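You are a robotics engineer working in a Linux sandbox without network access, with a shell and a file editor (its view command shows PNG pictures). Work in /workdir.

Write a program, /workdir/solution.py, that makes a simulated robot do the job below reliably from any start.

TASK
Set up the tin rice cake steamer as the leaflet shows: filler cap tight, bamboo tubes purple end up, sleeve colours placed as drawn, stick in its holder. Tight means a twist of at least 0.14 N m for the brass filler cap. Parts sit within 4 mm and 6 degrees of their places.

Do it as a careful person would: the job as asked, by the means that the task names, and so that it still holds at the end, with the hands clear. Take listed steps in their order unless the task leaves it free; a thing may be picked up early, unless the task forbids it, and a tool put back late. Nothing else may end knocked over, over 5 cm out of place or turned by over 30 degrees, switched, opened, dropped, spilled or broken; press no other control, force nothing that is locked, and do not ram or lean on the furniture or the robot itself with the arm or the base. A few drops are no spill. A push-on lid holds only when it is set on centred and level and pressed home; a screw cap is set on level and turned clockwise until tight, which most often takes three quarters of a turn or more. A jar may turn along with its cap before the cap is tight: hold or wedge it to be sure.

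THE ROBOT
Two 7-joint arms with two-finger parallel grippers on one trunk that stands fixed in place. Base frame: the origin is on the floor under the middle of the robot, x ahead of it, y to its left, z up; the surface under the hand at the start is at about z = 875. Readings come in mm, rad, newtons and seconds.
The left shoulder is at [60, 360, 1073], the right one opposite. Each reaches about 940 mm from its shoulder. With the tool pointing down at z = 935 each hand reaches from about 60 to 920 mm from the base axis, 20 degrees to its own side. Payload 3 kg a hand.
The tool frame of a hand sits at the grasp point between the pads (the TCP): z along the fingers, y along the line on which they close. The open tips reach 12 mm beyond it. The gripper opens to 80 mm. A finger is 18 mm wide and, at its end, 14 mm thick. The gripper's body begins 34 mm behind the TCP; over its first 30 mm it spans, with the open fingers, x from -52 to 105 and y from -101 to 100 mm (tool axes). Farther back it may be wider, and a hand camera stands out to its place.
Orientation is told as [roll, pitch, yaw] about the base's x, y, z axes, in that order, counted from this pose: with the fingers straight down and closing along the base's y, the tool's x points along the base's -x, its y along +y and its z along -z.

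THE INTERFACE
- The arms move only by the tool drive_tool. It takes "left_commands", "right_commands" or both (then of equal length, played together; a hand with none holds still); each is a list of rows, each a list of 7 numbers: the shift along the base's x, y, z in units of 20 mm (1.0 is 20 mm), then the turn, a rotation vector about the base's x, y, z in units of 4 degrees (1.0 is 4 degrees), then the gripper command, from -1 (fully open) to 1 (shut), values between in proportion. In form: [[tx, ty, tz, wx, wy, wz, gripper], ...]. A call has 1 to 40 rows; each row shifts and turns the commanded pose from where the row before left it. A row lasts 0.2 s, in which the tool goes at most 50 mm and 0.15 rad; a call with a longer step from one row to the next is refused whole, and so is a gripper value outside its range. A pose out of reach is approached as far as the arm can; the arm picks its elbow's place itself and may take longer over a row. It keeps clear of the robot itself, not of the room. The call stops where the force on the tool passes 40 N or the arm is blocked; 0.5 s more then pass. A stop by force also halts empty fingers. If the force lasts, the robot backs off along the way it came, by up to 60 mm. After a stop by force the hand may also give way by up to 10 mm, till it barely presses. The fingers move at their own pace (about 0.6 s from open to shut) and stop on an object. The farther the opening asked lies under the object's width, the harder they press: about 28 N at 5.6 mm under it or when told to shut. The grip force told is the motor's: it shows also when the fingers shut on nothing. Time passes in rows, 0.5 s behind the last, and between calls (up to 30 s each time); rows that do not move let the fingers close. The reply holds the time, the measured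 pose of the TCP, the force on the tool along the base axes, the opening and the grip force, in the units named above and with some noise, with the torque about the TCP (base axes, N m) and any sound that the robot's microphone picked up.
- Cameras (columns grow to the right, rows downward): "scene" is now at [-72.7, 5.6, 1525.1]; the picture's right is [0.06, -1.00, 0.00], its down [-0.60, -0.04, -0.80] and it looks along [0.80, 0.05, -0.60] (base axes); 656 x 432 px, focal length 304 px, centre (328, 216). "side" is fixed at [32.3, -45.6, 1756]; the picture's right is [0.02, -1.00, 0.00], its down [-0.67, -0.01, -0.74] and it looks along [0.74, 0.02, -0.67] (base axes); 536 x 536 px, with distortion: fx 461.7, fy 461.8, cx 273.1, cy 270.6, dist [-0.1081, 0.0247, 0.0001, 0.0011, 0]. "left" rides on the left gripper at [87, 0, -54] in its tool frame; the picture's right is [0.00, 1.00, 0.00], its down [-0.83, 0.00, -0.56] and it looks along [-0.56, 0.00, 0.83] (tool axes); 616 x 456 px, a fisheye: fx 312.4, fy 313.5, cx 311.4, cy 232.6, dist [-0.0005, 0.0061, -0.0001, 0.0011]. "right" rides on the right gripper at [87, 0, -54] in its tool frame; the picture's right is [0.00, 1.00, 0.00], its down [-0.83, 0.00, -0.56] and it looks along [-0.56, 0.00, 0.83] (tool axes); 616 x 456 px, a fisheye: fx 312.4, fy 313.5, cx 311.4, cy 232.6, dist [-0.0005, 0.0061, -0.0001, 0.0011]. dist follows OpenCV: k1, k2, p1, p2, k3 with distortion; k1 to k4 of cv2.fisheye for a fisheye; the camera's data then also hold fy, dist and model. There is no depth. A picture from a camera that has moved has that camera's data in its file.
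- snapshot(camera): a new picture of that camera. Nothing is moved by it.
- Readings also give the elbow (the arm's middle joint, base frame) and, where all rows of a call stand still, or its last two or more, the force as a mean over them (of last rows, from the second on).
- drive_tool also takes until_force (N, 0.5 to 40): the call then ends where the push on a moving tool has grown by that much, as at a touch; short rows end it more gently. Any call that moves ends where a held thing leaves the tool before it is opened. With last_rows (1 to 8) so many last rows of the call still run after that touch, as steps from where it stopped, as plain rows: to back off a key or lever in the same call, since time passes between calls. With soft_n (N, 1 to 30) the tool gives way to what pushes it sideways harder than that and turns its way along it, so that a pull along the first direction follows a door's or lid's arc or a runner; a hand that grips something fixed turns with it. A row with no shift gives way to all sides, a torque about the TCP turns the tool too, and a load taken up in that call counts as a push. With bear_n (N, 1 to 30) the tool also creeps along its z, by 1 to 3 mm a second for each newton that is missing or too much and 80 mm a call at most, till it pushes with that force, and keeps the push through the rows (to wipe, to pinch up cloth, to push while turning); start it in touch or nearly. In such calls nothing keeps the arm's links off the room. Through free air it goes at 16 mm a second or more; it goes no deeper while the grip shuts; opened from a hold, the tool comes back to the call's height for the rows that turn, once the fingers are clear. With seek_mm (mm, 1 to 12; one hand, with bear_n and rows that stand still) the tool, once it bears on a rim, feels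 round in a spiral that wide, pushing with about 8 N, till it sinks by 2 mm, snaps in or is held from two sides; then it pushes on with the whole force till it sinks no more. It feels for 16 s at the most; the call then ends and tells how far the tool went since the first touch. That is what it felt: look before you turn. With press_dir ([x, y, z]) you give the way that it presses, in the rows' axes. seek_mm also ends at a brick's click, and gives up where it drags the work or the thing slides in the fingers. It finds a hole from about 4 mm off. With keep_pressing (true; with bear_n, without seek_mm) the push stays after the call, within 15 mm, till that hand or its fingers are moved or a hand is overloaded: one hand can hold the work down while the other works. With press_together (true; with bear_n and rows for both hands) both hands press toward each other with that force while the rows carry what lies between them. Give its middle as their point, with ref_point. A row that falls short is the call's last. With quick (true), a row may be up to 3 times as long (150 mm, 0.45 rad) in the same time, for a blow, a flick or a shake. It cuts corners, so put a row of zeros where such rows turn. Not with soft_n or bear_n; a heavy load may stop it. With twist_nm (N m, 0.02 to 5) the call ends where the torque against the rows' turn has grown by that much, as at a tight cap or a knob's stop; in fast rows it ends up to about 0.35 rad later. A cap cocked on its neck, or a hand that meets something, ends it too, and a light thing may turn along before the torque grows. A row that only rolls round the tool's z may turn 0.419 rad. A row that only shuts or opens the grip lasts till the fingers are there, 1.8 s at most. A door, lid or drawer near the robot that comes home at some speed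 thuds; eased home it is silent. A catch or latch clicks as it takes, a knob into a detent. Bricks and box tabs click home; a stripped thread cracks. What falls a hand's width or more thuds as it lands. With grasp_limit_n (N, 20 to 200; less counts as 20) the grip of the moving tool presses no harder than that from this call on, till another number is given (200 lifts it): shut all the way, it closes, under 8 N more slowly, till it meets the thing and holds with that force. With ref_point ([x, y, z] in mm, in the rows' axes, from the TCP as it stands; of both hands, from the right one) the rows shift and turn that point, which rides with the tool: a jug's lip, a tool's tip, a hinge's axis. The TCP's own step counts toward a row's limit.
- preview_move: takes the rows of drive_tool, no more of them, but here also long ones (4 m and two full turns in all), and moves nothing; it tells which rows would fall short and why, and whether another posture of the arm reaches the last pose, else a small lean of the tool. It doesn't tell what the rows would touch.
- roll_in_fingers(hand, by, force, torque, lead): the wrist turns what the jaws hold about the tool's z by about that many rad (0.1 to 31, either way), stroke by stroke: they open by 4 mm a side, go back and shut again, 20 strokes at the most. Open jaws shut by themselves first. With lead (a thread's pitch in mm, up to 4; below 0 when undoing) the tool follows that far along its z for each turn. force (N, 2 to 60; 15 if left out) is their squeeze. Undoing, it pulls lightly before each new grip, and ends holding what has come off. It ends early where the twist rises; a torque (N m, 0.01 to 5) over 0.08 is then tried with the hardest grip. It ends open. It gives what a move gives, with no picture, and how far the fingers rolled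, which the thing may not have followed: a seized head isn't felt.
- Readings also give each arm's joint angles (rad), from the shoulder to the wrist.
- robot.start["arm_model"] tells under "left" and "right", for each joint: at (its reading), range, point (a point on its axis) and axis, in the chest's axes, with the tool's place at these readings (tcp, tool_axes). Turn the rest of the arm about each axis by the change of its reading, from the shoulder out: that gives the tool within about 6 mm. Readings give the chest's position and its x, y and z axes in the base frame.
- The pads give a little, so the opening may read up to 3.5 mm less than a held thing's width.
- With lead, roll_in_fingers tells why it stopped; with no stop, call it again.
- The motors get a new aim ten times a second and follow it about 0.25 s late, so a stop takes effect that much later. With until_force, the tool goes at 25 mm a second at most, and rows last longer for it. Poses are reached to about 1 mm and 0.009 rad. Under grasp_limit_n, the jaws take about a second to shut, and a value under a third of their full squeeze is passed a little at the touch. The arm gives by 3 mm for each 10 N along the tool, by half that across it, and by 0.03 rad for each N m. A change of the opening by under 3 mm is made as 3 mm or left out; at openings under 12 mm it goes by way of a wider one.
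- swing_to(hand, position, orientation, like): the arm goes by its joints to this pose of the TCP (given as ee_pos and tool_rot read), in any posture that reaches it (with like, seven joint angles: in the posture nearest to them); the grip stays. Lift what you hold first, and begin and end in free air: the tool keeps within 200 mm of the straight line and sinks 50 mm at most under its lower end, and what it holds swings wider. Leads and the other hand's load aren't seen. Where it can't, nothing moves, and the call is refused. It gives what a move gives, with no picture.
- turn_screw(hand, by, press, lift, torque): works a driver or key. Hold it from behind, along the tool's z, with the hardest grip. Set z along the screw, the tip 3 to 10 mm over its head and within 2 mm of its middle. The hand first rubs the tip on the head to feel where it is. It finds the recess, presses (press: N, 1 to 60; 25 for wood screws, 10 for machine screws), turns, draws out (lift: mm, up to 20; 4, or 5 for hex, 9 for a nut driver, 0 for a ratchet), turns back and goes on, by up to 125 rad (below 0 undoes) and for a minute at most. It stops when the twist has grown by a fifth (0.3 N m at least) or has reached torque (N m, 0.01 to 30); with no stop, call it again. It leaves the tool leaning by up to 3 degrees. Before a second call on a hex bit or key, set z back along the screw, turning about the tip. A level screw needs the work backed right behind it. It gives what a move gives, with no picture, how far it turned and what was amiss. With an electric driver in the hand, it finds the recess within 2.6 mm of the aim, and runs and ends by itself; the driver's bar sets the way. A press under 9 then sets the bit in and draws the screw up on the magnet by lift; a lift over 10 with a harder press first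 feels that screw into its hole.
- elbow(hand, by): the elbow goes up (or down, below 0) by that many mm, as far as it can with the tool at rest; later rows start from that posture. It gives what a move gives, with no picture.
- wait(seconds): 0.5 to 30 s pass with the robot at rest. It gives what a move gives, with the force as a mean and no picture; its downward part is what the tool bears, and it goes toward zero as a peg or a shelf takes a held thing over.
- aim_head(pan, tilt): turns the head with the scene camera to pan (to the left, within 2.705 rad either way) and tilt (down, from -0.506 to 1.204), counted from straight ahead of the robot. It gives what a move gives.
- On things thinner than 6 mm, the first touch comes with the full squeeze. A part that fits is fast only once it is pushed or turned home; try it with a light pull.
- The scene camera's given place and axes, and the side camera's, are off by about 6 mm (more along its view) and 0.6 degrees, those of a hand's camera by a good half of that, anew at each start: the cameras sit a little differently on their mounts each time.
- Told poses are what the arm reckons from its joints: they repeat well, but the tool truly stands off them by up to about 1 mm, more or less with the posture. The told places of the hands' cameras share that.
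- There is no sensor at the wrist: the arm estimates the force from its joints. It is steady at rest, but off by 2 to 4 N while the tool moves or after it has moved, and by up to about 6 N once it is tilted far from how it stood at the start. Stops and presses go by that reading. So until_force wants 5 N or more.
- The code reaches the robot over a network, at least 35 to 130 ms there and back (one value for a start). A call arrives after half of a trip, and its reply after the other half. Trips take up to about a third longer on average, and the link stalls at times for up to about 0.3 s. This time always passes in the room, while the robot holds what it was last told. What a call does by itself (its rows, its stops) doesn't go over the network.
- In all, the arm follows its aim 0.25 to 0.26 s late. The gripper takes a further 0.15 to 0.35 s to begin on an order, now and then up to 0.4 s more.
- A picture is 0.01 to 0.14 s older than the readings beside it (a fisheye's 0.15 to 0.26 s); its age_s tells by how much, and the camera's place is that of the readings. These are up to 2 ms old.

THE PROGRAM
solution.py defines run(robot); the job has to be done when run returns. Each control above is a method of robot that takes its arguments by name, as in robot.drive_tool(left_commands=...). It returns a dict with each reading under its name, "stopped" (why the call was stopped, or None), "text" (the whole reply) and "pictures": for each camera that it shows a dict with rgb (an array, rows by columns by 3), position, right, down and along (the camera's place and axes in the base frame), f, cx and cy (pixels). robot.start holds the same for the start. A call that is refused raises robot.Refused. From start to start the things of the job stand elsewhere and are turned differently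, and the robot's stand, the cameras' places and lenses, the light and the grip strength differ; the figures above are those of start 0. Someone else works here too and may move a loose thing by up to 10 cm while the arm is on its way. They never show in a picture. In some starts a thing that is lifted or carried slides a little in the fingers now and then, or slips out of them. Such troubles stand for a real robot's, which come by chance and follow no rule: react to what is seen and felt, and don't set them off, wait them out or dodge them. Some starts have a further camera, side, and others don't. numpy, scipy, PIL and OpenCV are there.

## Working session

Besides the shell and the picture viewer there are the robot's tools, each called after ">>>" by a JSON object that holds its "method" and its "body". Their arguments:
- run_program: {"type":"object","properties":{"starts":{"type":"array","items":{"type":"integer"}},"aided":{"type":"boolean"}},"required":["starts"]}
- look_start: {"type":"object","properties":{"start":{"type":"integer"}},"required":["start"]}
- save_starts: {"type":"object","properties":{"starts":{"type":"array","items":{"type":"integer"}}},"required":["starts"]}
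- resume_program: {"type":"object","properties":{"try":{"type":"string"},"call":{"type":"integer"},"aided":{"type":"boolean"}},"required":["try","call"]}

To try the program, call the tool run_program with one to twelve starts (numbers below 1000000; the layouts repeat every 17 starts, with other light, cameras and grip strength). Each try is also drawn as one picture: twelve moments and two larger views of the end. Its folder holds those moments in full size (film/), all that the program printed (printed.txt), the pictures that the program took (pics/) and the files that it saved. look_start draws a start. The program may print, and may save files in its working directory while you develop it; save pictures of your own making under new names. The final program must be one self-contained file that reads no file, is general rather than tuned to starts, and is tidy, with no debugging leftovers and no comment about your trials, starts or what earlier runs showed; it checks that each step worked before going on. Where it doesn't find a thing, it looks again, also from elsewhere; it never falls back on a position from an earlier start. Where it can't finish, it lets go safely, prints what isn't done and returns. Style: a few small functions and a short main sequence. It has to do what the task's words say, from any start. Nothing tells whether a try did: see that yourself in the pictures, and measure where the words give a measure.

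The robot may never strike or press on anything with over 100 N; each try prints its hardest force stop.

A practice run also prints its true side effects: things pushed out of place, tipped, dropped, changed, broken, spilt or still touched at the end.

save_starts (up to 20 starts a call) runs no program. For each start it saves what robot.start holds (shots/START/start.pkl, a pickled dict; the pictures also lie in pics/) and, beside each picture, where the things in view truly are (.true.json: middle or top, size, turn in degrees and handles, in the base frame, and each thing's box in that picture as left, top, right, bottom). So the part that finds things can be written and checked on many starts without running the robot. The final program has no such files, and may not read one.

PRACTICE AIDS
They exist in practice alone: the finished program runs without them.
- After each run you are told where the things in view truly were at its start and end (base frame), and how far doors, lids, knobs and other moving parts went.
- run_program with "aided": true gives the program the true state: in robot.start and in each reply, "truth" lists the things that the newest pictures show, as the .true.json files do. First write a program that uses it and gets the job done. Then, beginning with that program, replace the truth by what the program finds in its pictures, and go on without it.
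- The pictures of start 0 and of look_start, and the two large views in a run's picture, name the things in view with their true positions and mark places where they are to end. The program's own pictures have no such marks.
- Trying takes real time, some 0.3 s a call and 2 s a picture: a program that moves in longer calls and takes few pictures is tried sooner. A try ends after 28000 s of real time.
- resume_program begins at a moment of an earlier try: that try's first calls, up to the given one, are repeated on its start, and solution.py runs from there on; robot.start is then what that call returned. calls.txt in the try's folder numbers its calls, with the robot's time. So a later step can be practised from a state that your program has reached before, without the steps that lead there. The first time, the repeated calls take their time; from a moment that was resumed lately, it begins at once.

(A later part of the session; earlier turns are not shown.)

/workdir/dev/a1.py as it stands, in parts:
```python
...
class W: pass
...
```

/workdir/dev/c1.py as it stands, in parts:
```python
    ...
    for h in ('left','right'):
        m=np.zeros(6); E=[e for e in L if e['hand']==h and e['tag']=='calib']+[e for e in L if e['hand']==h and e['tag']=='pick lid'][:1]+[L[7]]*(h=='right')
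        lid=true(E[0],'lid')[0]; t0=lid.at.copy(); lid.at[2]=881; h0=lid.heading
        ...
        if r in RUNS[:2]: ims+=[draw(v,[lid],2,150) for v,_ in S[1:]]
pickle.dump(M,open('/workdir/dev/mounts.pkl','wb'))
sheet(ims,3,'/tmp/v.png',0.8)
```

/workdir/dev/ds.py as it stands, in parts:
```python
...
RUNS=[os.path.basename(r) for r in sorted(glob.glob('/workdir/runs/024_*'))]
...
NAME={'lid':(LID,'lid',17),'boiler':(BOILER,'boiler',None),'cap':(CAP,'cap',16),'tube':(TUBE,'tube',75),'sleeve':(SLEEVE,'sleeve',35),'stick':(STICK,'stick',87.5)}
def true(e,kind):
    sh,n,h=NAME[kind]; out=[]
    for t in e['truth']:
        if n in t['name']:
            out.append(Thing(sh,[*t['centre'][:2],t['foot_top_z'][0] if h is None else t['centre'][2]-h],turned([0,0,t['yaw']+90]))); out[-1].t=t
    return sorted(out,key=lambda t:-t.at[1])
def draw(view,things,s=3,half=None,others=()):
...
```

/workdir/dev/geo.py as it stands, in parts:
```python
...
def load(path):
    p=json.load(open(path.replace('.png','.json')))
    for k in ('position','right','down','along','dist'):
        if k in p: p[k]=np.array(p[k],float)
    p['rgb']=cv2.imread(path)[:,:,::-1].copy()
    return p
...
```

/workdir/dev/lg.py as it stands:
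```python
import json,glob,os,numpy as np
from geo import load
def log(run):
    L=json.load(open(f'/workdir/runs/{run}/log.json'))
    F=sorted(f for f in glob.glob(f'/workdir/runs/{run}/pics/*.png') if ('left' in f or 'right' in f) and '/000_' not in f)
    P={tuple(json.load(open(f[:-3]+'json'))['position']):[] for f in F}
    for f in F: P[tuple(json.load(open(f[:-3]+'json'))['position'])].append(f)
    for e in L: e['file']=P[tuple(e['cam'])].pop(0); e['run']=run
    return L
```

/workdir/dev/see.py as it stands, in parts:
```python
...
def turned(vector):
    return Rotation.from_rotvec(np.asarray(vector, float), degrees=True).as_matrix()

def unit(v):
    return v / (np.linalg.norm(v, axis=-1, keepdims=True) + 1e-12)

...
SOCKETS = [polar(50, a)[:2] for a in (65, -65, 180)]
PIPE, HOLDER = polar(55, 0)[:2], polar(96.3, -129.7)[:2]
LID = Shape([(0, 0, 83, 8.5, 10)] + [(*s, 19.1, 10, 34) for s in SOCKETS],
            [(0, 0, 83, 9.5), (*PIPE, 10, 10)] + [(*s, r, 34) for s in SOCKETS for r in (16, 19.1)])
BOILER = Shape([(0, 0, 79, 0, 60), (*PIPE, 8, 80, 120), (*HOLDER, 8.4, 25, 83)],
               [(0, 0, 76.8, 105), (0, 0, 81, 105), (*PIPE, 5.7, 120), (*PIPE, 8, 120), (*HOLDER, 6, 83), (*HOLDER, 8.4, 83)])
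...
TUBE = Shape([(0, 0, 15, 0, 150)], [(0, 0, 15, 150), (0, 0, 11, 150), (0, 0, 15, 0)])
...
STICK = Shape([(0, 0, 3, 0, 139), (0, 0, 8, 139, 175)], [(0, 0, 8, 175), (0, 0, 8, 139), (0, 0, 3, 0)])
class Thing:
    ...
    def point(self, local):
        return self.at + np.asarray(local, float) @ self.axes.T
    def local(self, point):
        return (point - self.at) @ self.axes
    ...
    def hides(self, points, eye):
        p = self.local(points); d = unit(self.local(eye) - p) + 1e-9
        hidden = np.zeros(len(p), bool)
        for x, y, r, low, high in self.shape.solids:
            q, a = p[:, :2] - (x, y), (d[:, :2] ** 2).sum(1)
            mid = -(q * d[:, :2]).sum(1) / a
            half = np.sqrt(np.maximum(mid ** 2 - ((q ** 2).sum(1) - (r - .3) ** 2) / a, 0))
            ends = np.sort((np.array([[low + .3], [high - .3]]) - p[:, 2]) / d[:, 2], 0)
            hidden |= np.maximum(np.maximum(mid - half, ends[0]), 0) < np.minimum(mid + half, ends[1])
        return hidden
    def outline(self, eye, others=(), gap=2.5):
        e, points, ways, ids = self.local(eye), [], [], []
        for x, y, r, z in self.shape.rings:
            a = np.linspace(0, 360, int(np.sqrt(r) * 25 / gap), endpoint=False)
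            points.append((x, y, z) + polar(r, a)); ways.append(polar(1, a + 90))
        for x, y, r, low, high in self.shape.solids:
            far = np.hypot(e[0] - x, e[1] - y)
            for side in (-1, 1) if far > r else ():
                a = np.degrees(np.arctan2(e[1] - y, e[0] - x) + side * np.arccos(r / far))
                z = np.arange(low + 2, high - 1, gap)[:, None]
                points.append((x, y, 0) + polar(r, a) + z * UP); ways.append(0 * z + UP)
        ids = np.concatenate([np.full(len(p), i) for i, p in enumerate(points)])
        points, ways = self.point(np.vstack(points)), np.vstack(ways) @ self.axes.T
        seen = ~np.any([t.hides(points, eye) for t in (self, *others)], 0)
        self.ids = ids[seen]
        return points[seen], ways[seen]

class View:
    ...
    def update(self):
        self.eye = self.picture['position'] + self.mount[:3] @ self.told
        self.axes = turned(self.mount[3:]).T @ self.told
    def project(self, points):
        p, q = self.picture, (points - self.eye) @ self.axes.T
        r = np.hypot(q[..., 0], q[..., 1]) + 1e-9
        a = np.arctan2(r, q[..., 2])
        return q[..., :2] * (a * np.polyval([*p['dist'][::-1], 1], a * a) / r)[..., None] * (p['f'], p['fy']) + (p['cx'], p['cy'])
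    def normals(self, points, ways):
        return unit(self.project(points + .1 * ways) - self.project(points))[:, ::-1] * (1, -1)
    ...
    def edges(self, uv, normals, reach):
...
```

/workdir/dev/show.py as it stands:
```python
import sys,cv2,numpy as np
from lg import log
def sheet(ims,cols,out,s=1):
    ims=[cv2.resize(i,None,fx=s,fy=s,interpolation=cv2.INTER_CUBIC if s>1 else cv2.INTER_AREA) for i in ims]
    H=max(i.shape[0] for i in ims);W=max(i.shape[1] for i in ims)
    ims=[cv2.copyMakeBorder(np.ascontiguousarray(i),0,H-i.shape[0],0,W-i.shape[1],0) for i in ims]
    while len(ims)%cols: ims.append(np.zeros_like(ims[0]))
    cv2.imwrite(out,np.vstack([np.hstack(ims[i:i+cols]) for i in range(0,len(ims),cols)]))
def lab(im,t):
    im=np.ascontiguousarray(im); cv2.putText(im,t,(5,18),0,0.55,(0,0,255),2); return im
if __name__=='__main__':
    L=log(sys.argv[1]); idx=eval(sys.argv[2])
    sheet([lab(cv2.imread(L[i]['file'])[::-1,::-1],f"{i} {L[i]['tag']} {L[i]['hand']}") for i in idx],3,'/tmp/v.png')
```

View /tmp/v.png

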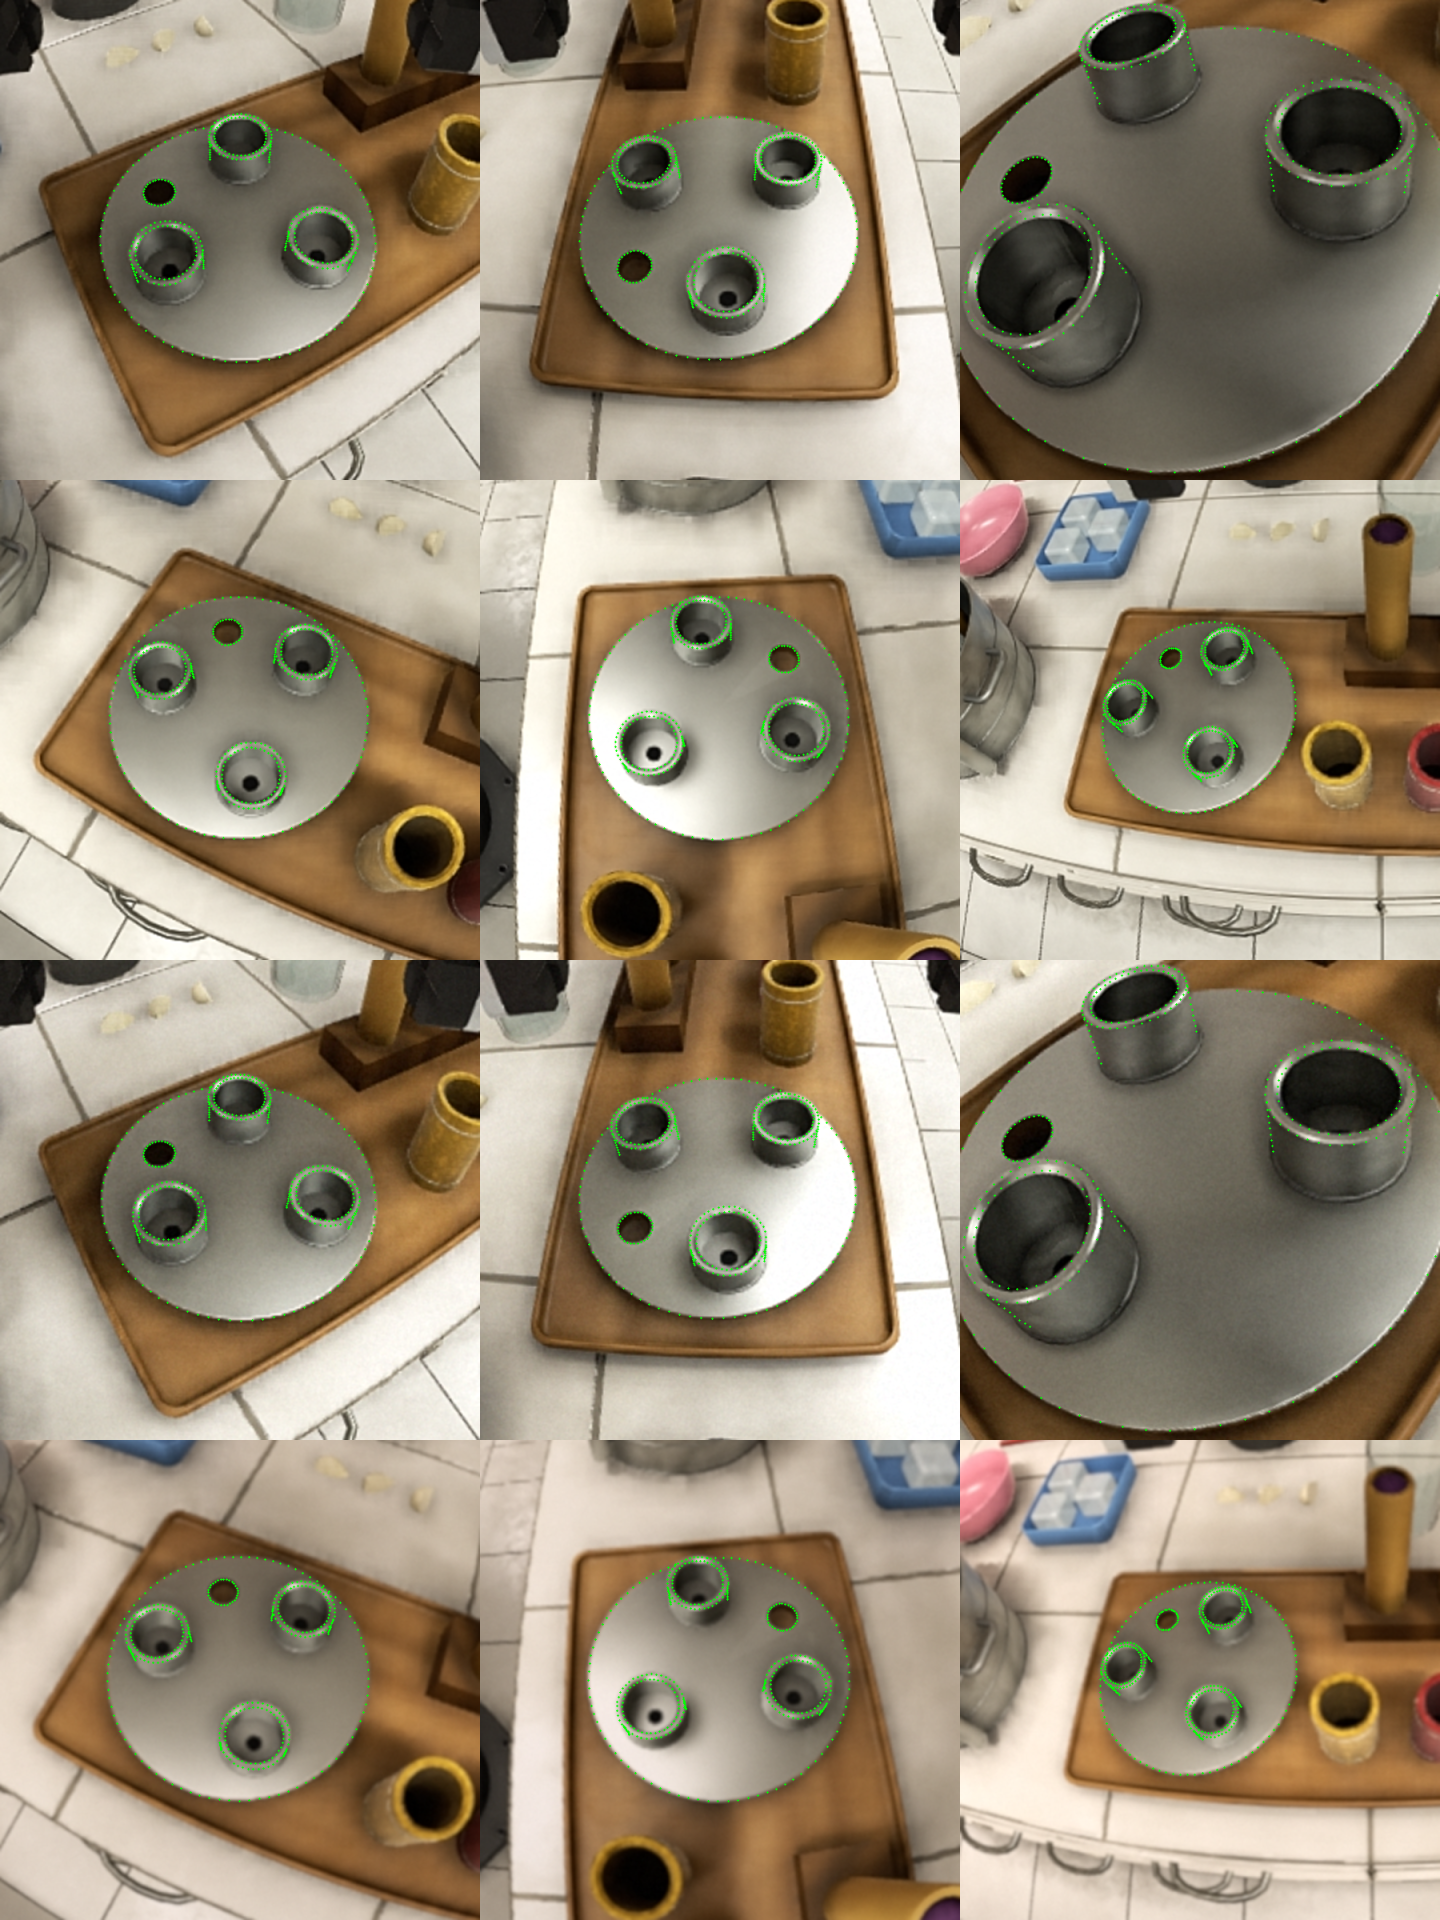

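```bash
cd /workdir; dev/py - <<'E'
from ds import *
L=log('024_start4')
def crop(i,c,h,s):
    im=cv2.imread(L[i]['file'])[::-1,::-1]; im=im[max(0,c[1]-h):c[1]+h,max(0,c[0]-h):c[0]+h]
    return cv2.resize(im,None,fx=s,fy=s,interpolation=cv2.INTER_CUBIC)
sheet([crop(14,(300,250),75,4),crop(14,(120,300),100,3),crop(27,(280,330),100,3),crop(8,(310,300),120,2.5),crop(9,(310,300),120,2.5),crop(10,(310,300),120,2.5),crop(18,(310,280),120,2.5),crop(25,(310,250),120,2.5),crop(17,(300,120),120,2.5)],3,'/tmp/v.png')
E
```

```text
(no output)
```

View /tmp/v.png

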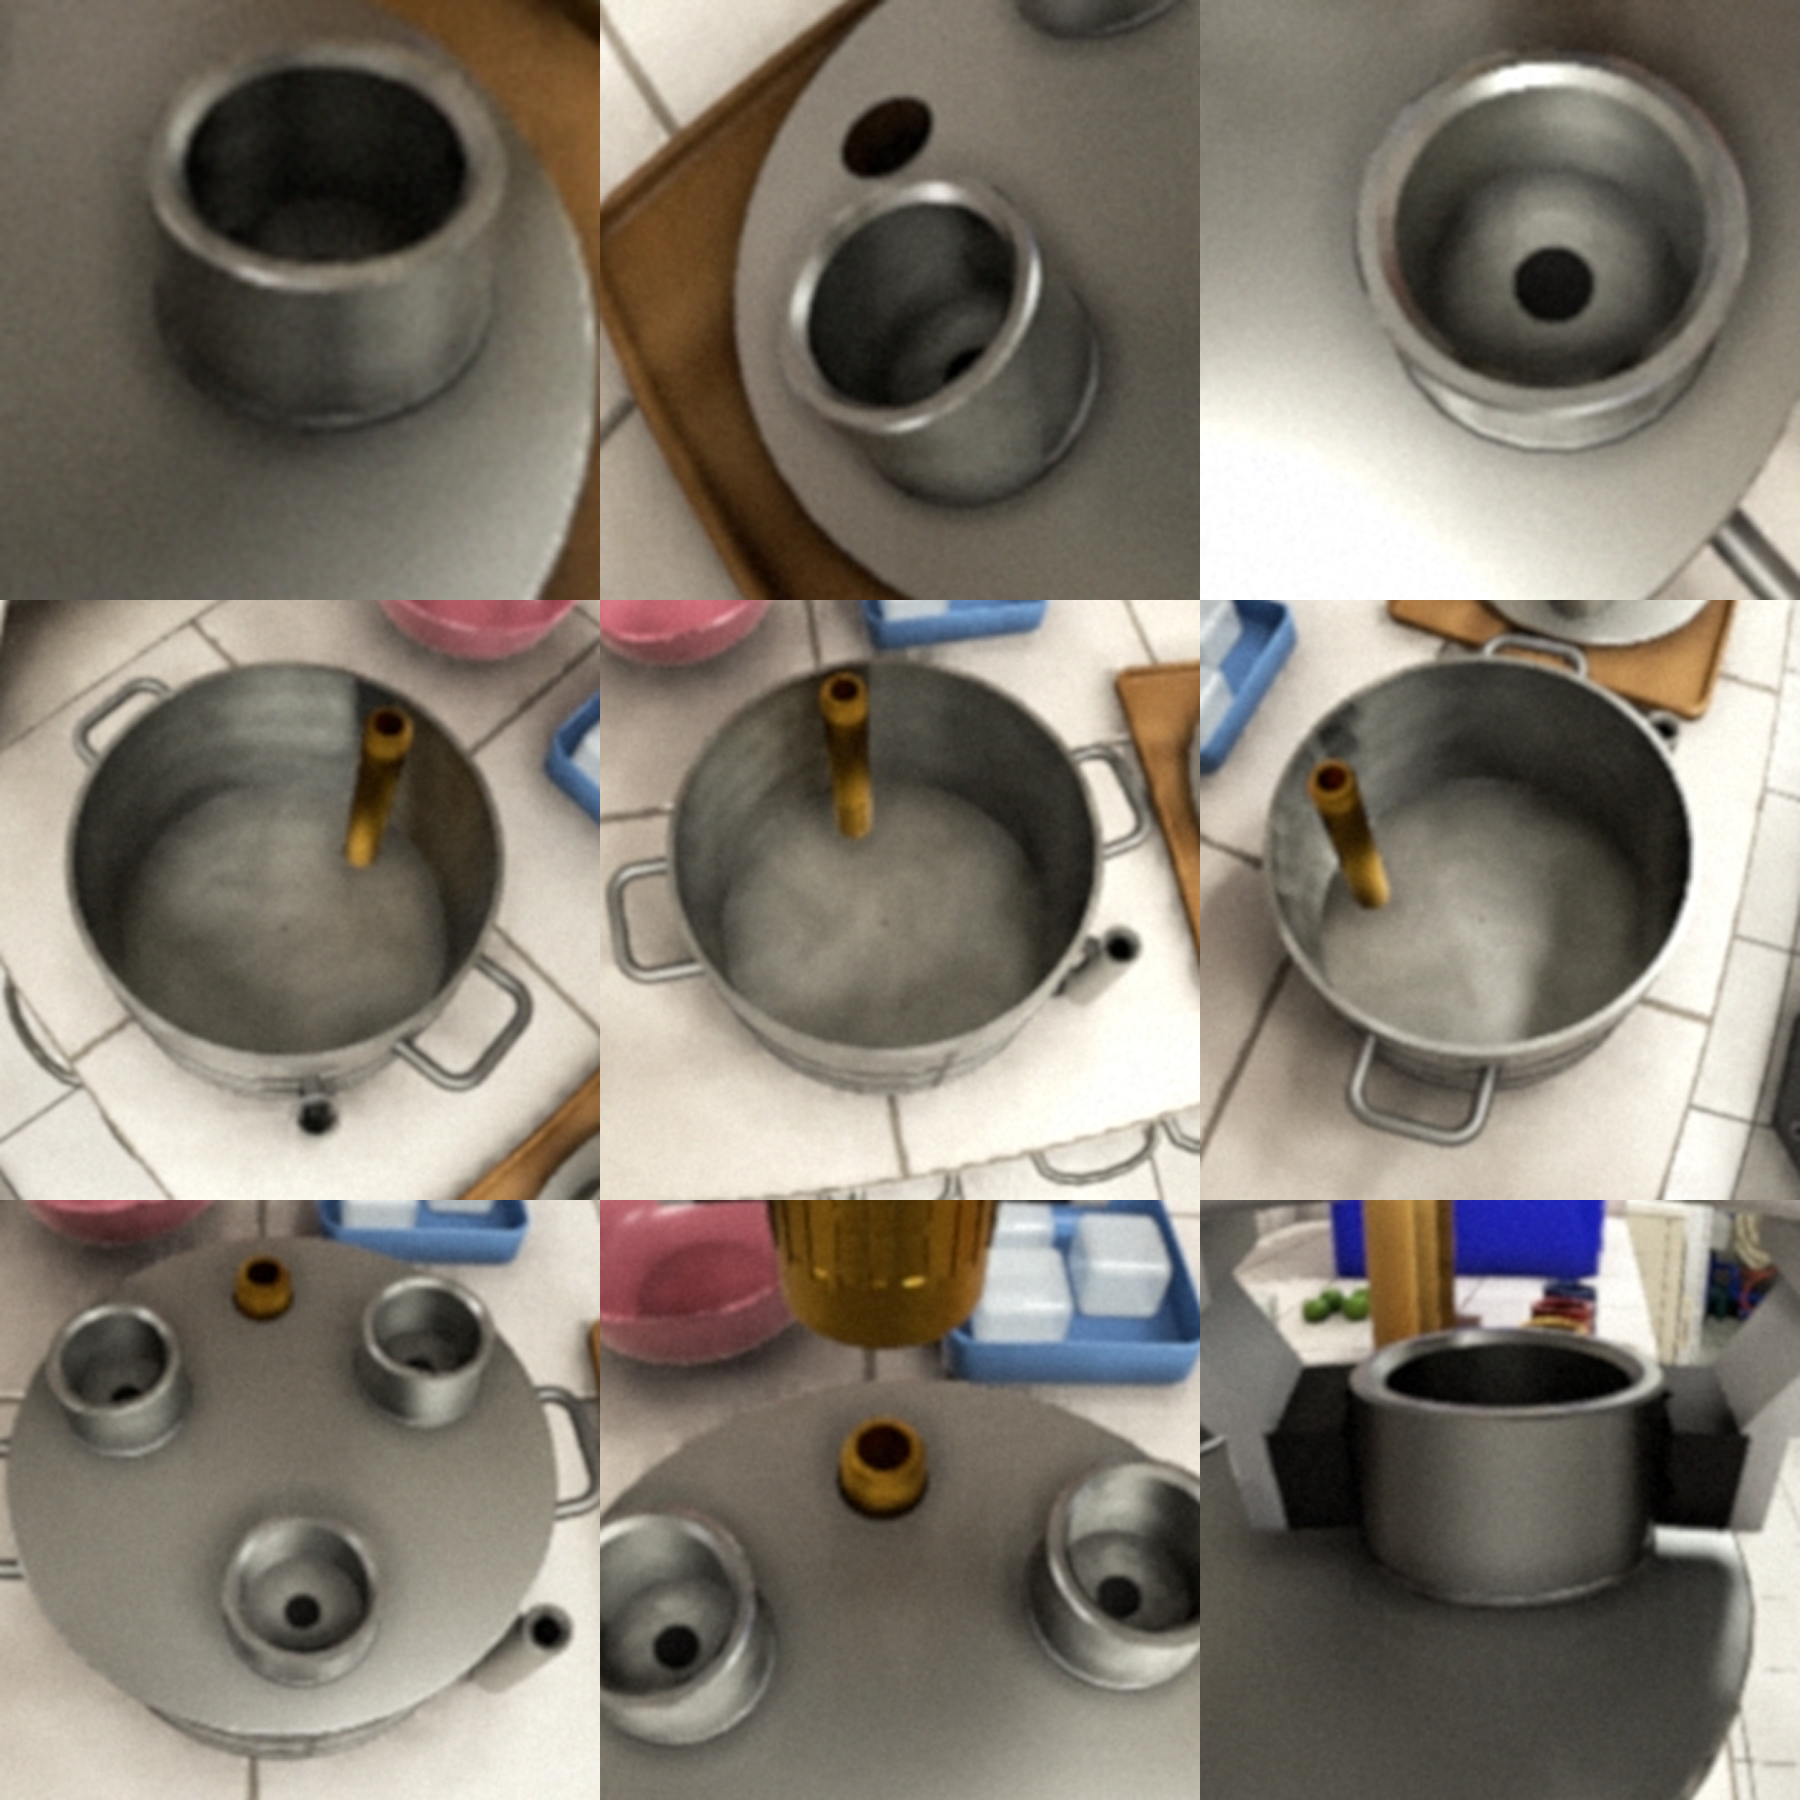

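```bash
cd /workdir; cat > dev/ba.py <<'E'
from ds import *
import pickle,time,sys,see
import scipy.sparse as sp, scipy.sparse.linalg as sl
np.set_printoptions(precision=2,suppress=True,linewidth=200)
M=pickle.load(open('/workdir/dev/mounts.pkl','rb'))
LID.rings[:]=[(0,0,83,9.5),(*PIPE,10,10)]+[(*s,16,31.5) for s in SOCKETS]+[(*s,20,33) for s in SOCKETS]+[(*s,19,10) for s in SOCKETS]
LID.solids[1:]=[(*s,18,10,33) for s in SOCKETS]
BOILER.solids[1]=(*PIPE,8,70,112)
BOILER.rings[3]=(*PIPE,7.5,120)
TUBE.rings[:]=[(0,0,14.5,150),(0,0,11.5,150),(0,0,14.5,0)]
KINDS=list(NAME)
def collect(runs):
    S=[];T={}
    for r in runs:
        L=log(r)
        for i,e in enumerate(L):
            if e['tag'] in('leaflet','end','holder') or e['tag'].startswith(('stood','sleeved','tubed')) or 'lifted' in e['tag'] or 'beside' in e['tag']: continue
            if e['tag'].startswith('held') and 'over' not in e['tag']: continue
            h=e['hand']; v=None; every=[]
            for k in KINDS:
                for t in true(e,k):
                    t.kind=k; inhand=e['tag'].startswith('held') and np.linalg.norm(t.at[:2]-e['tcp'][:2])<(60 if k=='lid' else 4) and t.at[2]>e['tcp'][2]-(165 if k in('tube','stick') else 75) and (k in e['tag'] or k=='sleeve' and e['tag'].split()[1] in('red','blue','yellow'))
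                    t.inhand=inhand
                    t=T.setdefault((r,h,k,*t.t['centre'],t.t['yaw']),t); every.append(t)
            lidded=any(t.kind=='lid' and t.at[2]>950 for t in every)
            for t in every:
                d=np.linalg.norm(t.point([0,0,t.shape.solids[-1][4]])-e['cam'])
                if e['tag'].startswith('held') and not t.inhand: continue
                if t.kind=='boiler' and e['tag'] not in('boiler','lidded','survey'): continue
                if t.kind=='lid' and e['tag'] not in('calib','pick lid','lidded','capped','held lid over'): continue
                if t.kind in('cap','tube','sleeve','stick') and d>(200 if e['tag'].startswith('pick') else 300): continue
                if t.kind in('cap','tube','sleeve','stick') and t.at[2]>950 and not t.inhand: continue
                if d>340 or t.t['tilt']>1: continue
                if v is None: v=View(load(e['file']),M[r,h]); v.key=(r,h); v.rgb=v.rgb.astype(np.float16); del v.grain; v.picture.pop('rgb'); v.e=e
                S.append((v,t,[o for o in every if o is not t]))
    return S
S=collect(RUNS)
things=list({id(t):t for _,t,_ in S}.values()); keys=sorted({v.key for v,_,_ in S})
print(len(S),len(things),len({id(v) for v,_,_ in S}))
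give=[];off={}
for t in things:
    off[id(t)]=len(give); tl=.5 if t.inhand or t.kind=='stick' else .01
    give+=[.9,.9,.8 if t.inhand else .15,tl,tl,.4 if t.kind in('lid','boiler') else .01]
for k in keys: off[k]=len(give); give+=[3,3,3,.35,.35,.35]; 
for k in KINDS:
    sh=NAME[k][0]; off[k]=len(give)
    for x,y,r,z in sh.rings: c=1. if np.hypot(x,y)>1 else 1e-3; give+=[c,c,1,2]
    for s in sh.solids: give+=[1]
give=np.array(give); total=np.zeros(len(give))
for k in keys: total[off[k]:off[k]+6]=M[k]/give[off[k]:off[k]+6]
for it,reach in enumerate((5,4,3,3,2.5,2.5,2.5,2.5)):
    R=[];C=[];V=[];miss=[];W=[];n=0;tags=[]
    for v,t,o in S:
        P,T=t.outline(v.eye,o); ids=t.ids
        if not len(P): continue
        keep=v.rgb; v.rgb=keep.astype(np.float32)
        uv,N=v.project(P),v.normals(P,T); m,w=v.edges(uv,N,reach); v.rgb=keep
        if t.kind in('tube','stick') and not t.inhand: w=w*(P[:,2]>912)
        sl_=np.stack([((v.project(P+.1*e)-uv)*N).sum(1)*10 for e in np.eye(3)],1); ls=sl_@t.axes; lp=t.local(P)
        nr=len(t.shape.rings); ring=ids<nr
        eye=t.local(v.eye); sol=[j for j,s in enumerate(t.shape.solids) if np.hypot(eye[0]-s[0],eye[1]-s[1])>s[2] for _ in (0,1)]
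        cen=np.array([q[:2] for q in t.shape.rings]+[t.shape.solids[j][:2] for j in sol])[ids]; rad=(unit(lp[:,:2]-cen)*ls[:,:2]).sum(1)
        sj=np.array([0]*nr+sol)[ids]
        cols=np.c_[np.tile(np.r_[off[id(t)]+np.arange(6),off[v.key]+np.arange(6)],(len(P),1)),off[t.kind]+np.where(ring[:,None],4*ids[:,None]+np.arange(4),4*nr+sj[:,None])]
        vals=np.c_[sl_,np.radians(np.cross(P-t.at,sl_)),-sl_@v.told.T,-np.radians(np.cross(P-v.eye,sl_))@v.told.T,ls[:,0]*ring,ls[:,1]*ring,rad,ls[:,2]*ring]
        R.append(np.repeat(np.arange(n,n+len(P)),16)); C.append(cols.ravel()); V.append((vals*give[cols]).ravel()); n+=len(P); miss.append(m); W.append(w); tags+=[(t.kind,int(i) if i<nr else 100+int(j)) for i,j in zip(ids,sj)]
    A=sp.csr_matrix((np.concatenate(V),(np.concatenate(R),np.concatenate(C))),shape=(n,len(give))); miss=np.concatenate(miss); W=np.concatenate(W); step=np.zeros(len(give))
    for scale in np.linspace(1,.3,3)*reach:
        w=0.2*W/(1+((miss-A@step)/scale)**2)**2
        step=sl.spsolve((A.T@sp.diags(w)@A+sp.eye(len(give))).tocsc(),A.T@(w*miss)-total)
    total+=step; res=miss-A@step; step=step*give
    for t in things: s=step[off[id(t)]:][:6]; t.at=t.at+s[:3]; t.axes=turned(s[3:])@t.axes
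    for k in keys: M[k]+=step[off[k]:][:6]
    for v,_,_ in S: v.update()
    for k in KINDS:
        sh=NAME[k][0]; s=step[off[k]:]
        for i in range(len(sh.rings)): sh.rings[i]=tuple(np.array(sh.rings[i])+s[4*i:4*i+4])
        for j in range(len(sh.solids)): sh.solids[j]=tuple(np.array(sh.solids[j])+[0,0,s[4*len(sh.rings)+j],0,0])
    print(it,w.mean()*5,flush=True)
tk=np.array([f'{a}{b}' for a,b in tags])
for k in KINDS:
    sh=NAME[k][0]; print(k)
    for i,q in list(enumerate(sh.rings))+[(100+j,q) for j,q in enumerate(sh.solids)]:
        m=tk==f'{k}{i}'; print('  ',i,np.array(q),'polar',np.array([np.hypot(*q[:2]),np.degrees(np.arctan2(q[1],q[0]))]),m.sum(),'W',W[m].mean().round(2),'fit',(5*w[m].sum()/W[m].sum()).round(2))
for h in('left','right'): m=np.array([M[k] for k in keys if k[1]==h]); print(h,m.mean(0),m.std(0))
pickle.dump(M,open('/workdir/dev/mounts2.pkl','wb'))
E
time dev/py dev/ba.py
```

```text
Traceback (most recent call last):
  File "/workdir/dev/ba.py", line 37, in <module>
    S=collect(RUNS)
  File "/workdir/dev/ba.py", line 21, in collect
    for t in true(e,k):
             ~~~~^^^^^
  File "/workdir/dev/ds.py", line 13, in true
    out.append(Thing(sh,[*t['centre'][:2],t['foot_top_z'][0] if h is None else t['centre'][2]-h],turned([0,0,t['yaw']+90]))); out[-1].t=t
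                                                                                                             ~~~~~~~~^~~
TypeError: unsupported operand type(s) for +: 'NoneType' and 'int'

real	0m28.690s
user	0m24.204s
sys	0m4.567s
```

```bash
cd /workdir; sed -i "s/t\['yaw'\]+90\]))); out/(t['yaw'] or 0)+90]))); out/" dev/ds.py; sed -i "s/t.t\['tilt'\]>1/(t.t['tilt'] or 0)>1/" dev/ba.py; time dev/py dev/ba.py
```

```text
905 435 452
0 0.38075380512664536
1 0.412334015583112
2 0.40413067369666905
3 0.4022912003368428
4 0.38580440745687106
5 0.4152462696025367
6 0.4019741855027467
7 0.4058066631358287
lid
   0 [-0.    0.   82.74 10.01] polar [  0.   110.45] 10244 W 0.87 fit 0.7
   1 [55.   -0.05  9.87 10.33] polar [55.   -0.05] 2944 W 0.95 fit 0.82
   2 [21.08 45.3  16.11 32.08] polar [49.96 65.05] 2739 W 0.9 fit 0.53
   3 [ 20.73 -45.22  15.78  32.43] polar [ 49.74 -65.37] 2942 W 0.91 fit 0.57
   4 [-50.    0.   16.   31.5] polar [ 50. 180.] 0 W nan fit nan
   5 [20.78 45.32 19.17 32.69] polar [49.86 65.36] 5160 W 0.76 fit 0.56
   6 [ 20.65 -45.31  19.36  33.41] polar [ 49.79 -65.5 ] 5160 W 0.8 fit 0.52
   7 [-50.19  -0.12  19.12  32.59] polar [  50.19 -179.86] 5160 W 0.78 fit 0.5
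   8 [21.62 44.84 20.21 10.32] polar [49.78 64.26] 3554 W 0.73 fit 0.46
   9 [ 21.42 -45.06  20.36  10.41] polar [ 49.89 -64.57] 3751 W 0.72 fit 0.53
   10 [-50.13  -0.05  20.82  10.48] polar [  50.13 -179.94] 3687 W 0.78 fit 0.53
   100 [ 0.   0.  83.   8.5 10. ] polar [0. 0.] 0 W nan fit nan
   101 [21.13 45.32 16.02 10.   33.  ] polar [50. 65.] 1920 W 0.77 fit 0.39
   102 [ 21.13 -45.32  15.73  10.    33.  ] polar [ 50. -65.] 1920 W 0.72 fit 0.38
   103 [-50.    0.   16.4  10.   33. ] polar [ 50. 180.] 1920 W 0.8 fit 0.44
boiler
   0 [  0.     0.    76.77 105.61] polar [ 0.   40.22] 3132 W 0.89 fit 0.71
   1 [ -0.    -0.    79.97 104.84] polar [   0.   -178.19] 3204 W 0.77 fit 0.62
   2 [ 55.    -0.08   5.5  119.97] polar [55.   -0.08] 1104 W 0.95 fit 0.76
   3 [ 55.    -0.08   5.51 119.96] polar [55.   -0.09] 1104 W 0.95 fit 0.76
   4 [-62.32 -73.96   5.63  83.77] polar [  96.71 -130.12] 1104 W 0.98 fit 0.51
   5 [-60.53 -73.49   7.36  85.83] polar [  95.21 -129.48] 1296 W 0.93 fit 0.51
   100 [ 0.    0.   78.86  0.   60.  ] polar [0. 0.] 1699 W 0.87 fit 0.5
   101 [ 55.     0.     8.77  70.   112.  ] polar [55.  0.] 1176 W 0.88 fit 0.74
   102 [-61.51 -74.09   8.    25.    83.  ] polar [  96.3 -129.7] 2088 W 0.7 fit 0.5
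cap
   0 [ 0.    0.   15.69 31.62] polar [ 0.   49.95] 1482 W 0.74 fit 0.53
   1 [ 0.   -0.   15.91  0.72] polar [  0.   -84.34] 781 W 0.5 fit 0.62
   100 [ 0.    0.   15.69  0.   32.  ] polar [0. 0.] 912 W 0.62 fit 0.4
tube
   0 [  0.     0.    14.89 148.89] polar [ 0.   82.36] 4943 W 0.37 fit 0.42
   1 [  0.     0.    10.98 150.47] polar [ 0.   18.12] 8019 W 0.75 fit 0.69
   2 [ 0.   0.  14.5  0. ] polar [0. 0.] 268 W 0.0 fit nan
   100 [  0.   0.  15.   0. 150.] polar [0. 0.] 27676 W 0.64 fit 0.75
sleeve
   0 [-0.    0.   20.41 70.05] polar [  0.   119.55] 16290 W 0.61 fit 0.58
   1 [-0.   -0.   16.86 70.71] polar [  0.   -98.28] 14480 W 0.57 fit 0.37
   2 [ 0.    0.   20.45  0.93] polar [ 0.   29.53] 7039 W 0.51 fit 0.62
   100 [ 0.    0.   20.54  0.   70.  ] polar [0. 0.] 19298 W 0.62 fit 0.58
stick
   0 [ -0.    -0.     7.88 172.1 ] polar [   0.   -111.43] 1514 W 0.32 fit 0.45
   1 [  0.    -0.     6.69 136.48] polar [  0.   -48.77] 1308 W 0.27 fit 0.41
   2 [0. 0. 3. 0.] polar [0. 0.] 0 W nan fit nan
   100 [  0.     0.     3.99   0.   139.  ] polar [0. 0.] 7436 W 0.6 fit 0.66
   101 [  0.     0.     7.76 139.   175.  ] polar [0. 0.] 2604 W 0.54 fit 0.64
left [ 0.76  1.39 -0.04 -0.11  0.01 -0.1 ] [1.6  1.91 3.8  0.21 0.16 0.23]
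right [-0.28  0.67 -0.16 -0.07  0.05 -0.02] [1.79 2.34 3.22 0.21 0.23 0.24]/workdir/dev/ba.py:84: RuntimeWarning: Mean of empty slice.
  m=tk==f'{k}{i}'; print('  ',i,np.array(q),'polar',np.array([np.hypot(*q[:2]),np.degrees(np.arctan2(q[1],q[0]))]),m.sum(),'W',W[m].mean().round(2),'fit',(5*w[m].sum()/W[m].sum()).round(2))
numpy/_core/_methods.py:144: RuntimeWarning: invalid value encountered in divide
  ret = ret.dtype.type(ret / rcount)
/workdir/dev/ba.py:84: RuntimeWarning: invalid value encountered in scalar divide
  m=tk==f'{k}{i}'; print('  ',i,np.array(q),'polar',np.array([np.hypot(*q[:2]),np.degrees(np.arctan2(q[1],q[0]))]),m.sum(),'W',W[m].mean().round(2),'fit',(5*w[m].sum()/W[m].sum()).round(2))

real	1m11.867s
user	1m7.799s
sys	0m4.231s
```

```bash
cd /workdir; dev/py - <<'E'
import re
s=open('dev/see.py').read()
old=s[s.index("            half = np.sqrt(np.maximum(mid"):s.index("        return hidden")]
new='''            room = mid ** 2 - ((q ** 2).sum(1) - (r - .3) ** 2) / a
            t = mid + np.sqrt(np.abs(room)) * np.array([[-1], [1]])
            z = p[:, 2] + t * d[:, 2]
            hidden |= (room > 0) & ((t > 0) & (z > low) & (z < high)).any(0)
'''
s=s.replace(old,new)
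s=s.replace("for side in (-1, 1) if far > r else ():","for side in (-1, 1) if far > r and self.shape is not LID else ():")
open('dev/see.py','w').write(s)
s=open('dev/ba.py').read()
old=s[s.index("LID.rings[:]"):s.index("KINDS=")]
new='''M=pickle.load(open('/workdir/dev/mounts2.pkl','rb'))
LID.rings[:]=[(0,0,82.7,10),(*PIPE,9.9,10.3)]+[(*s,16,31.8) for s in SOCKETS]+[(*s,19.5,32.7) for s in SOCKETS]+[(*s,5,10.3) for s in SOCKETS]
LID.solids[:]=[(*s,18.3,10,34) for s in SOCKETS]
BOILER.solids[:]=[(0,0,78.5,0,105),(*PIPE,8.7,20,114),(*HOLDER,8,25,83)]
BOILER.rings[:]=[(0,0,76.8,105.5),(0,0,80,105),(*PIPE,5.5,120),(*HOLDER,5.6,83.5),(*HOLDER,8,83.5)]
TUBE.rings[:]=[(0,0,14.9,149),(0,0,11,150.3),(0,0,14.5,0)]
STICK.solids[:]=[(0,0,4,0,139),(0,0,7.8,139,175)]
STICK.rings[:]=[(0,0,7,174),(0,0,7,139),(0,0,3.5,0)]
'''
s=s.replace(old,new).replace("if np.hypot(eye[0]-s[0],eye[1]-s[1])>s[2] for","if np.hypot(eye[0]-s[0],eye[1]-s[1])>s[2] and t.kind!='lid' for")
s=s.replace("if t.kind in('tube','stick') and not t.inhand","if t.kind=='boiler' and v.e['tag']=='lidded': w=w*(ids>=2)*(ids<5)\n        if t.kind in('tube','stick') and not t.inhand")
s=s.replace("t.at[2]>e['tcp'][2]-(165 if k in('tube','stick') else 75)","t.at[2]>e['tcp'][2]-(170 if k in('tube','stick') else 75)").replace("<(60 if k=='lid' else 4)","<(60 if k=='lid' else 6)")
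s=s.replace("if d>340 or","if t.inhand and t.kind=='tube': pass\n                if d>340 or")
s+='''
ims=[];seen={}
for v,t,o in S:
    k=(t.kind,t.inhand)
    if t.kind in('lid','boiler') or seen.get(k,0)>=(1 if t.inhand else 3) or not (t.inhand or v.e['tag'].startswith('pick') and np.linalg.norm(t.at[:2]-v.e['tcp'][:2])<5): continue
    seen[k]=seen.get(k,0)+1; v.picture['rgb']=load(v.e['file'])['rgb']; ims.append(draw(v,[t],*((1.25,200) if t.kind in('tube','stick') or t.inhand and t.kind=='sleeve' else (2.5,100)),o))
sheet(ims,4,'/tmp/v.png',0.9)
'''
open('dev/ba.py','w').write(s)
E
time dev/py -W ignore dev/ba.py
```

```text
905 435 452
0 0.492341419992759
1 0.4823423218507927
2 0.4478771374084638
3 0.4514763157151682
4 0.4250499464457483
5 0.43027375815543867
6 0.431822571668938
7 0.4329099267275139
lid
   0 [ 0.    0.   82.6  10.44] polar [ 0.   83.72] 9809 W 0.87 fit 0.73
   1 [55.03 -0.13  9.87 10.6 ] polar [55.03 -0.13] 2864 W 0.97 fit 0.83
   2 [21.04 45.26 15.92 32.45] polar [49.91 65.07] 4539 W 0.91 fit 0.6
   3 [ 20.86 -45.29  15.76  32.7 ] polar [ 49.86 -65.27] 4484 W 0.92 fit 0.66
   4 [-50.36   0.11  15.97  32.64] polar [ 50.36 179.88] 4536 W 0.93 fit 0.56
   5 [20.71 45.24 19.14 33.29] polar [49.76 65.4 ] 4955 W 0.79 fit 0.56
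   6 [ 20.73 -45.32  19.38  33.7 ] polar [ 49.83 -65.42] 5133 W 0.82 fit 0.54
   7 [-50.1    0.03  19.21  33.61] polar [ 50.1  179.97] 5049 W 0.78 fit 0.55
   8 [21.09 45.21  4.68 11.01] polar [49.89 64.99] 1930 W 0.92 fit 0.73
   9 [ 21.34 -45.42   4.64  10.73] polar [ 50.18 -64.83] 1453 W 0.89 fit 0.67
   10 [-49.88  -0.08   4.65  11.02] polar [  49.88 -179.91] 1995 W 0.95 fit 0.74
   100 [21.13 45.32 18.3  10.   34.  ] polar [50. 65.] 0 W nan fit nan
   101 [ 21.13 -45.32  18.3   10.    34.  ] polar [ 50. -65.] 0 W nan fit nan
   102 [-50.    0.   18.3  10.   34. ] polar [ 50. 180.] 0 W nan fit nan
boiler
   0 [  0.     0.    76.62 106.17] polar [ 0.   41.56] 4014 W 0.68 fit 0.69
   1 [ -0.     0.    79.84 105.4 ] polar [  0.  151.8] 4129 W 0.6 fit 0.62
   2 [ 55.02   0.02   5.49 120.39] polar [55.02  0.02] 1104 W 0.95 fit 0.77
   3 [-62.06 -73.96   5.68  84.36] polar [  96.55 -130.  ] 1103 W 0.98 fit 0.5
   4 [-60.64 -73.21   7.16  87.66] polar [  95.06 -129.63] 1228 W 0.94 fit 0.53
   100 [  0.     0.    79.47   0.   105.  ] polar [0. 0.] 3936 W 0.65 fit 0.36
   101 [ 55.    0.    8.7  20.  114. ] polar [55.  0.] 3552 W 0.63 fit 0.64
   102 [-61.51 -74.09   5.69  25.    83.  ] polar [  96.3 -129.7] 1680 W 0.63 fit 0.4
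cap
   0 [ 0.    0.   15.57 32.04] polar [ 0.   66.13] 1482 W 0.79 fit 0.53
   1 [ 0.   -0.   15.81  1.12] polar [  0.   -51.87] 667 W 0.55 fit 0.63
   100 [ 0.    0.   16.24  0.   32.  ] polar [0. 0.] 912 W 0.66 fit 0.39
tube
   0 [  0.     0.    13.71 150.52] polar [ 0.   87.25] 9002 W 0.66 fit 0.57
   1 [  0.     0.    10.99 150.62] polar [ 0.   22.04] 8019 W 0.76 fit 0.72
   2 [ 0.   0.  14.5  0. ] polar [0. 0.] 0 W nan fit nan
   100 [  0.     0.    14.99   0.   150.  ] polar [0. 0.] 27670 W 0.65 fit 0.75
sleeve
   0 [-0.    0.   20.41 70.17] polar [  0.   140.56] 16290 W 0.61 fit 0.59
   1 [ 0.   -0.   17.23 70.87] polar [  0.  -42.1] 14842 W 0.58 fit 0.49
   2 [ 0.    0.   20.44  1.1 ] polar [ 0.   25.17] 7049 W 0.51 fit 0.62
   100 [ 0.    0.   20.54  0.   70.  ] polar [0. 0.] 19282 W 0.62 fit 0.58
stick
   0 [ -0.     0.     7.24 175.2 ] polar [  0.   136.96] 1989 W 0.48 fit 0.42
   1 [  0.   0.   7. 139.] polar [0. 0.] 253 W 0.0 fit nan
   2 [0.  0.  3.5 0. ] polar [0. 0.] 0 W nan fit nan
   100 [  0.     0.     3.98   0.   139.  ] polar [0. 0.] 7510 W 0.59 fit 0.65
   101 [  0.     0.     7.75 139.   175.  ] polar [0. 0.] 2604 W 0.54 fit 0.64
left [ 0.73  1.44 -0.05 -0.14  0.01 -0.08] [1.62 1.9  3.8  0.21 0.16 0.24]
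right [-0.29  0.48 -0.13 -0.12  0.05 -0.02] [1.77 2.19 3.33 0.21 0.23 0.24]
real	1m8.291s
user	1m5.396s
sys	0m3.058s
```

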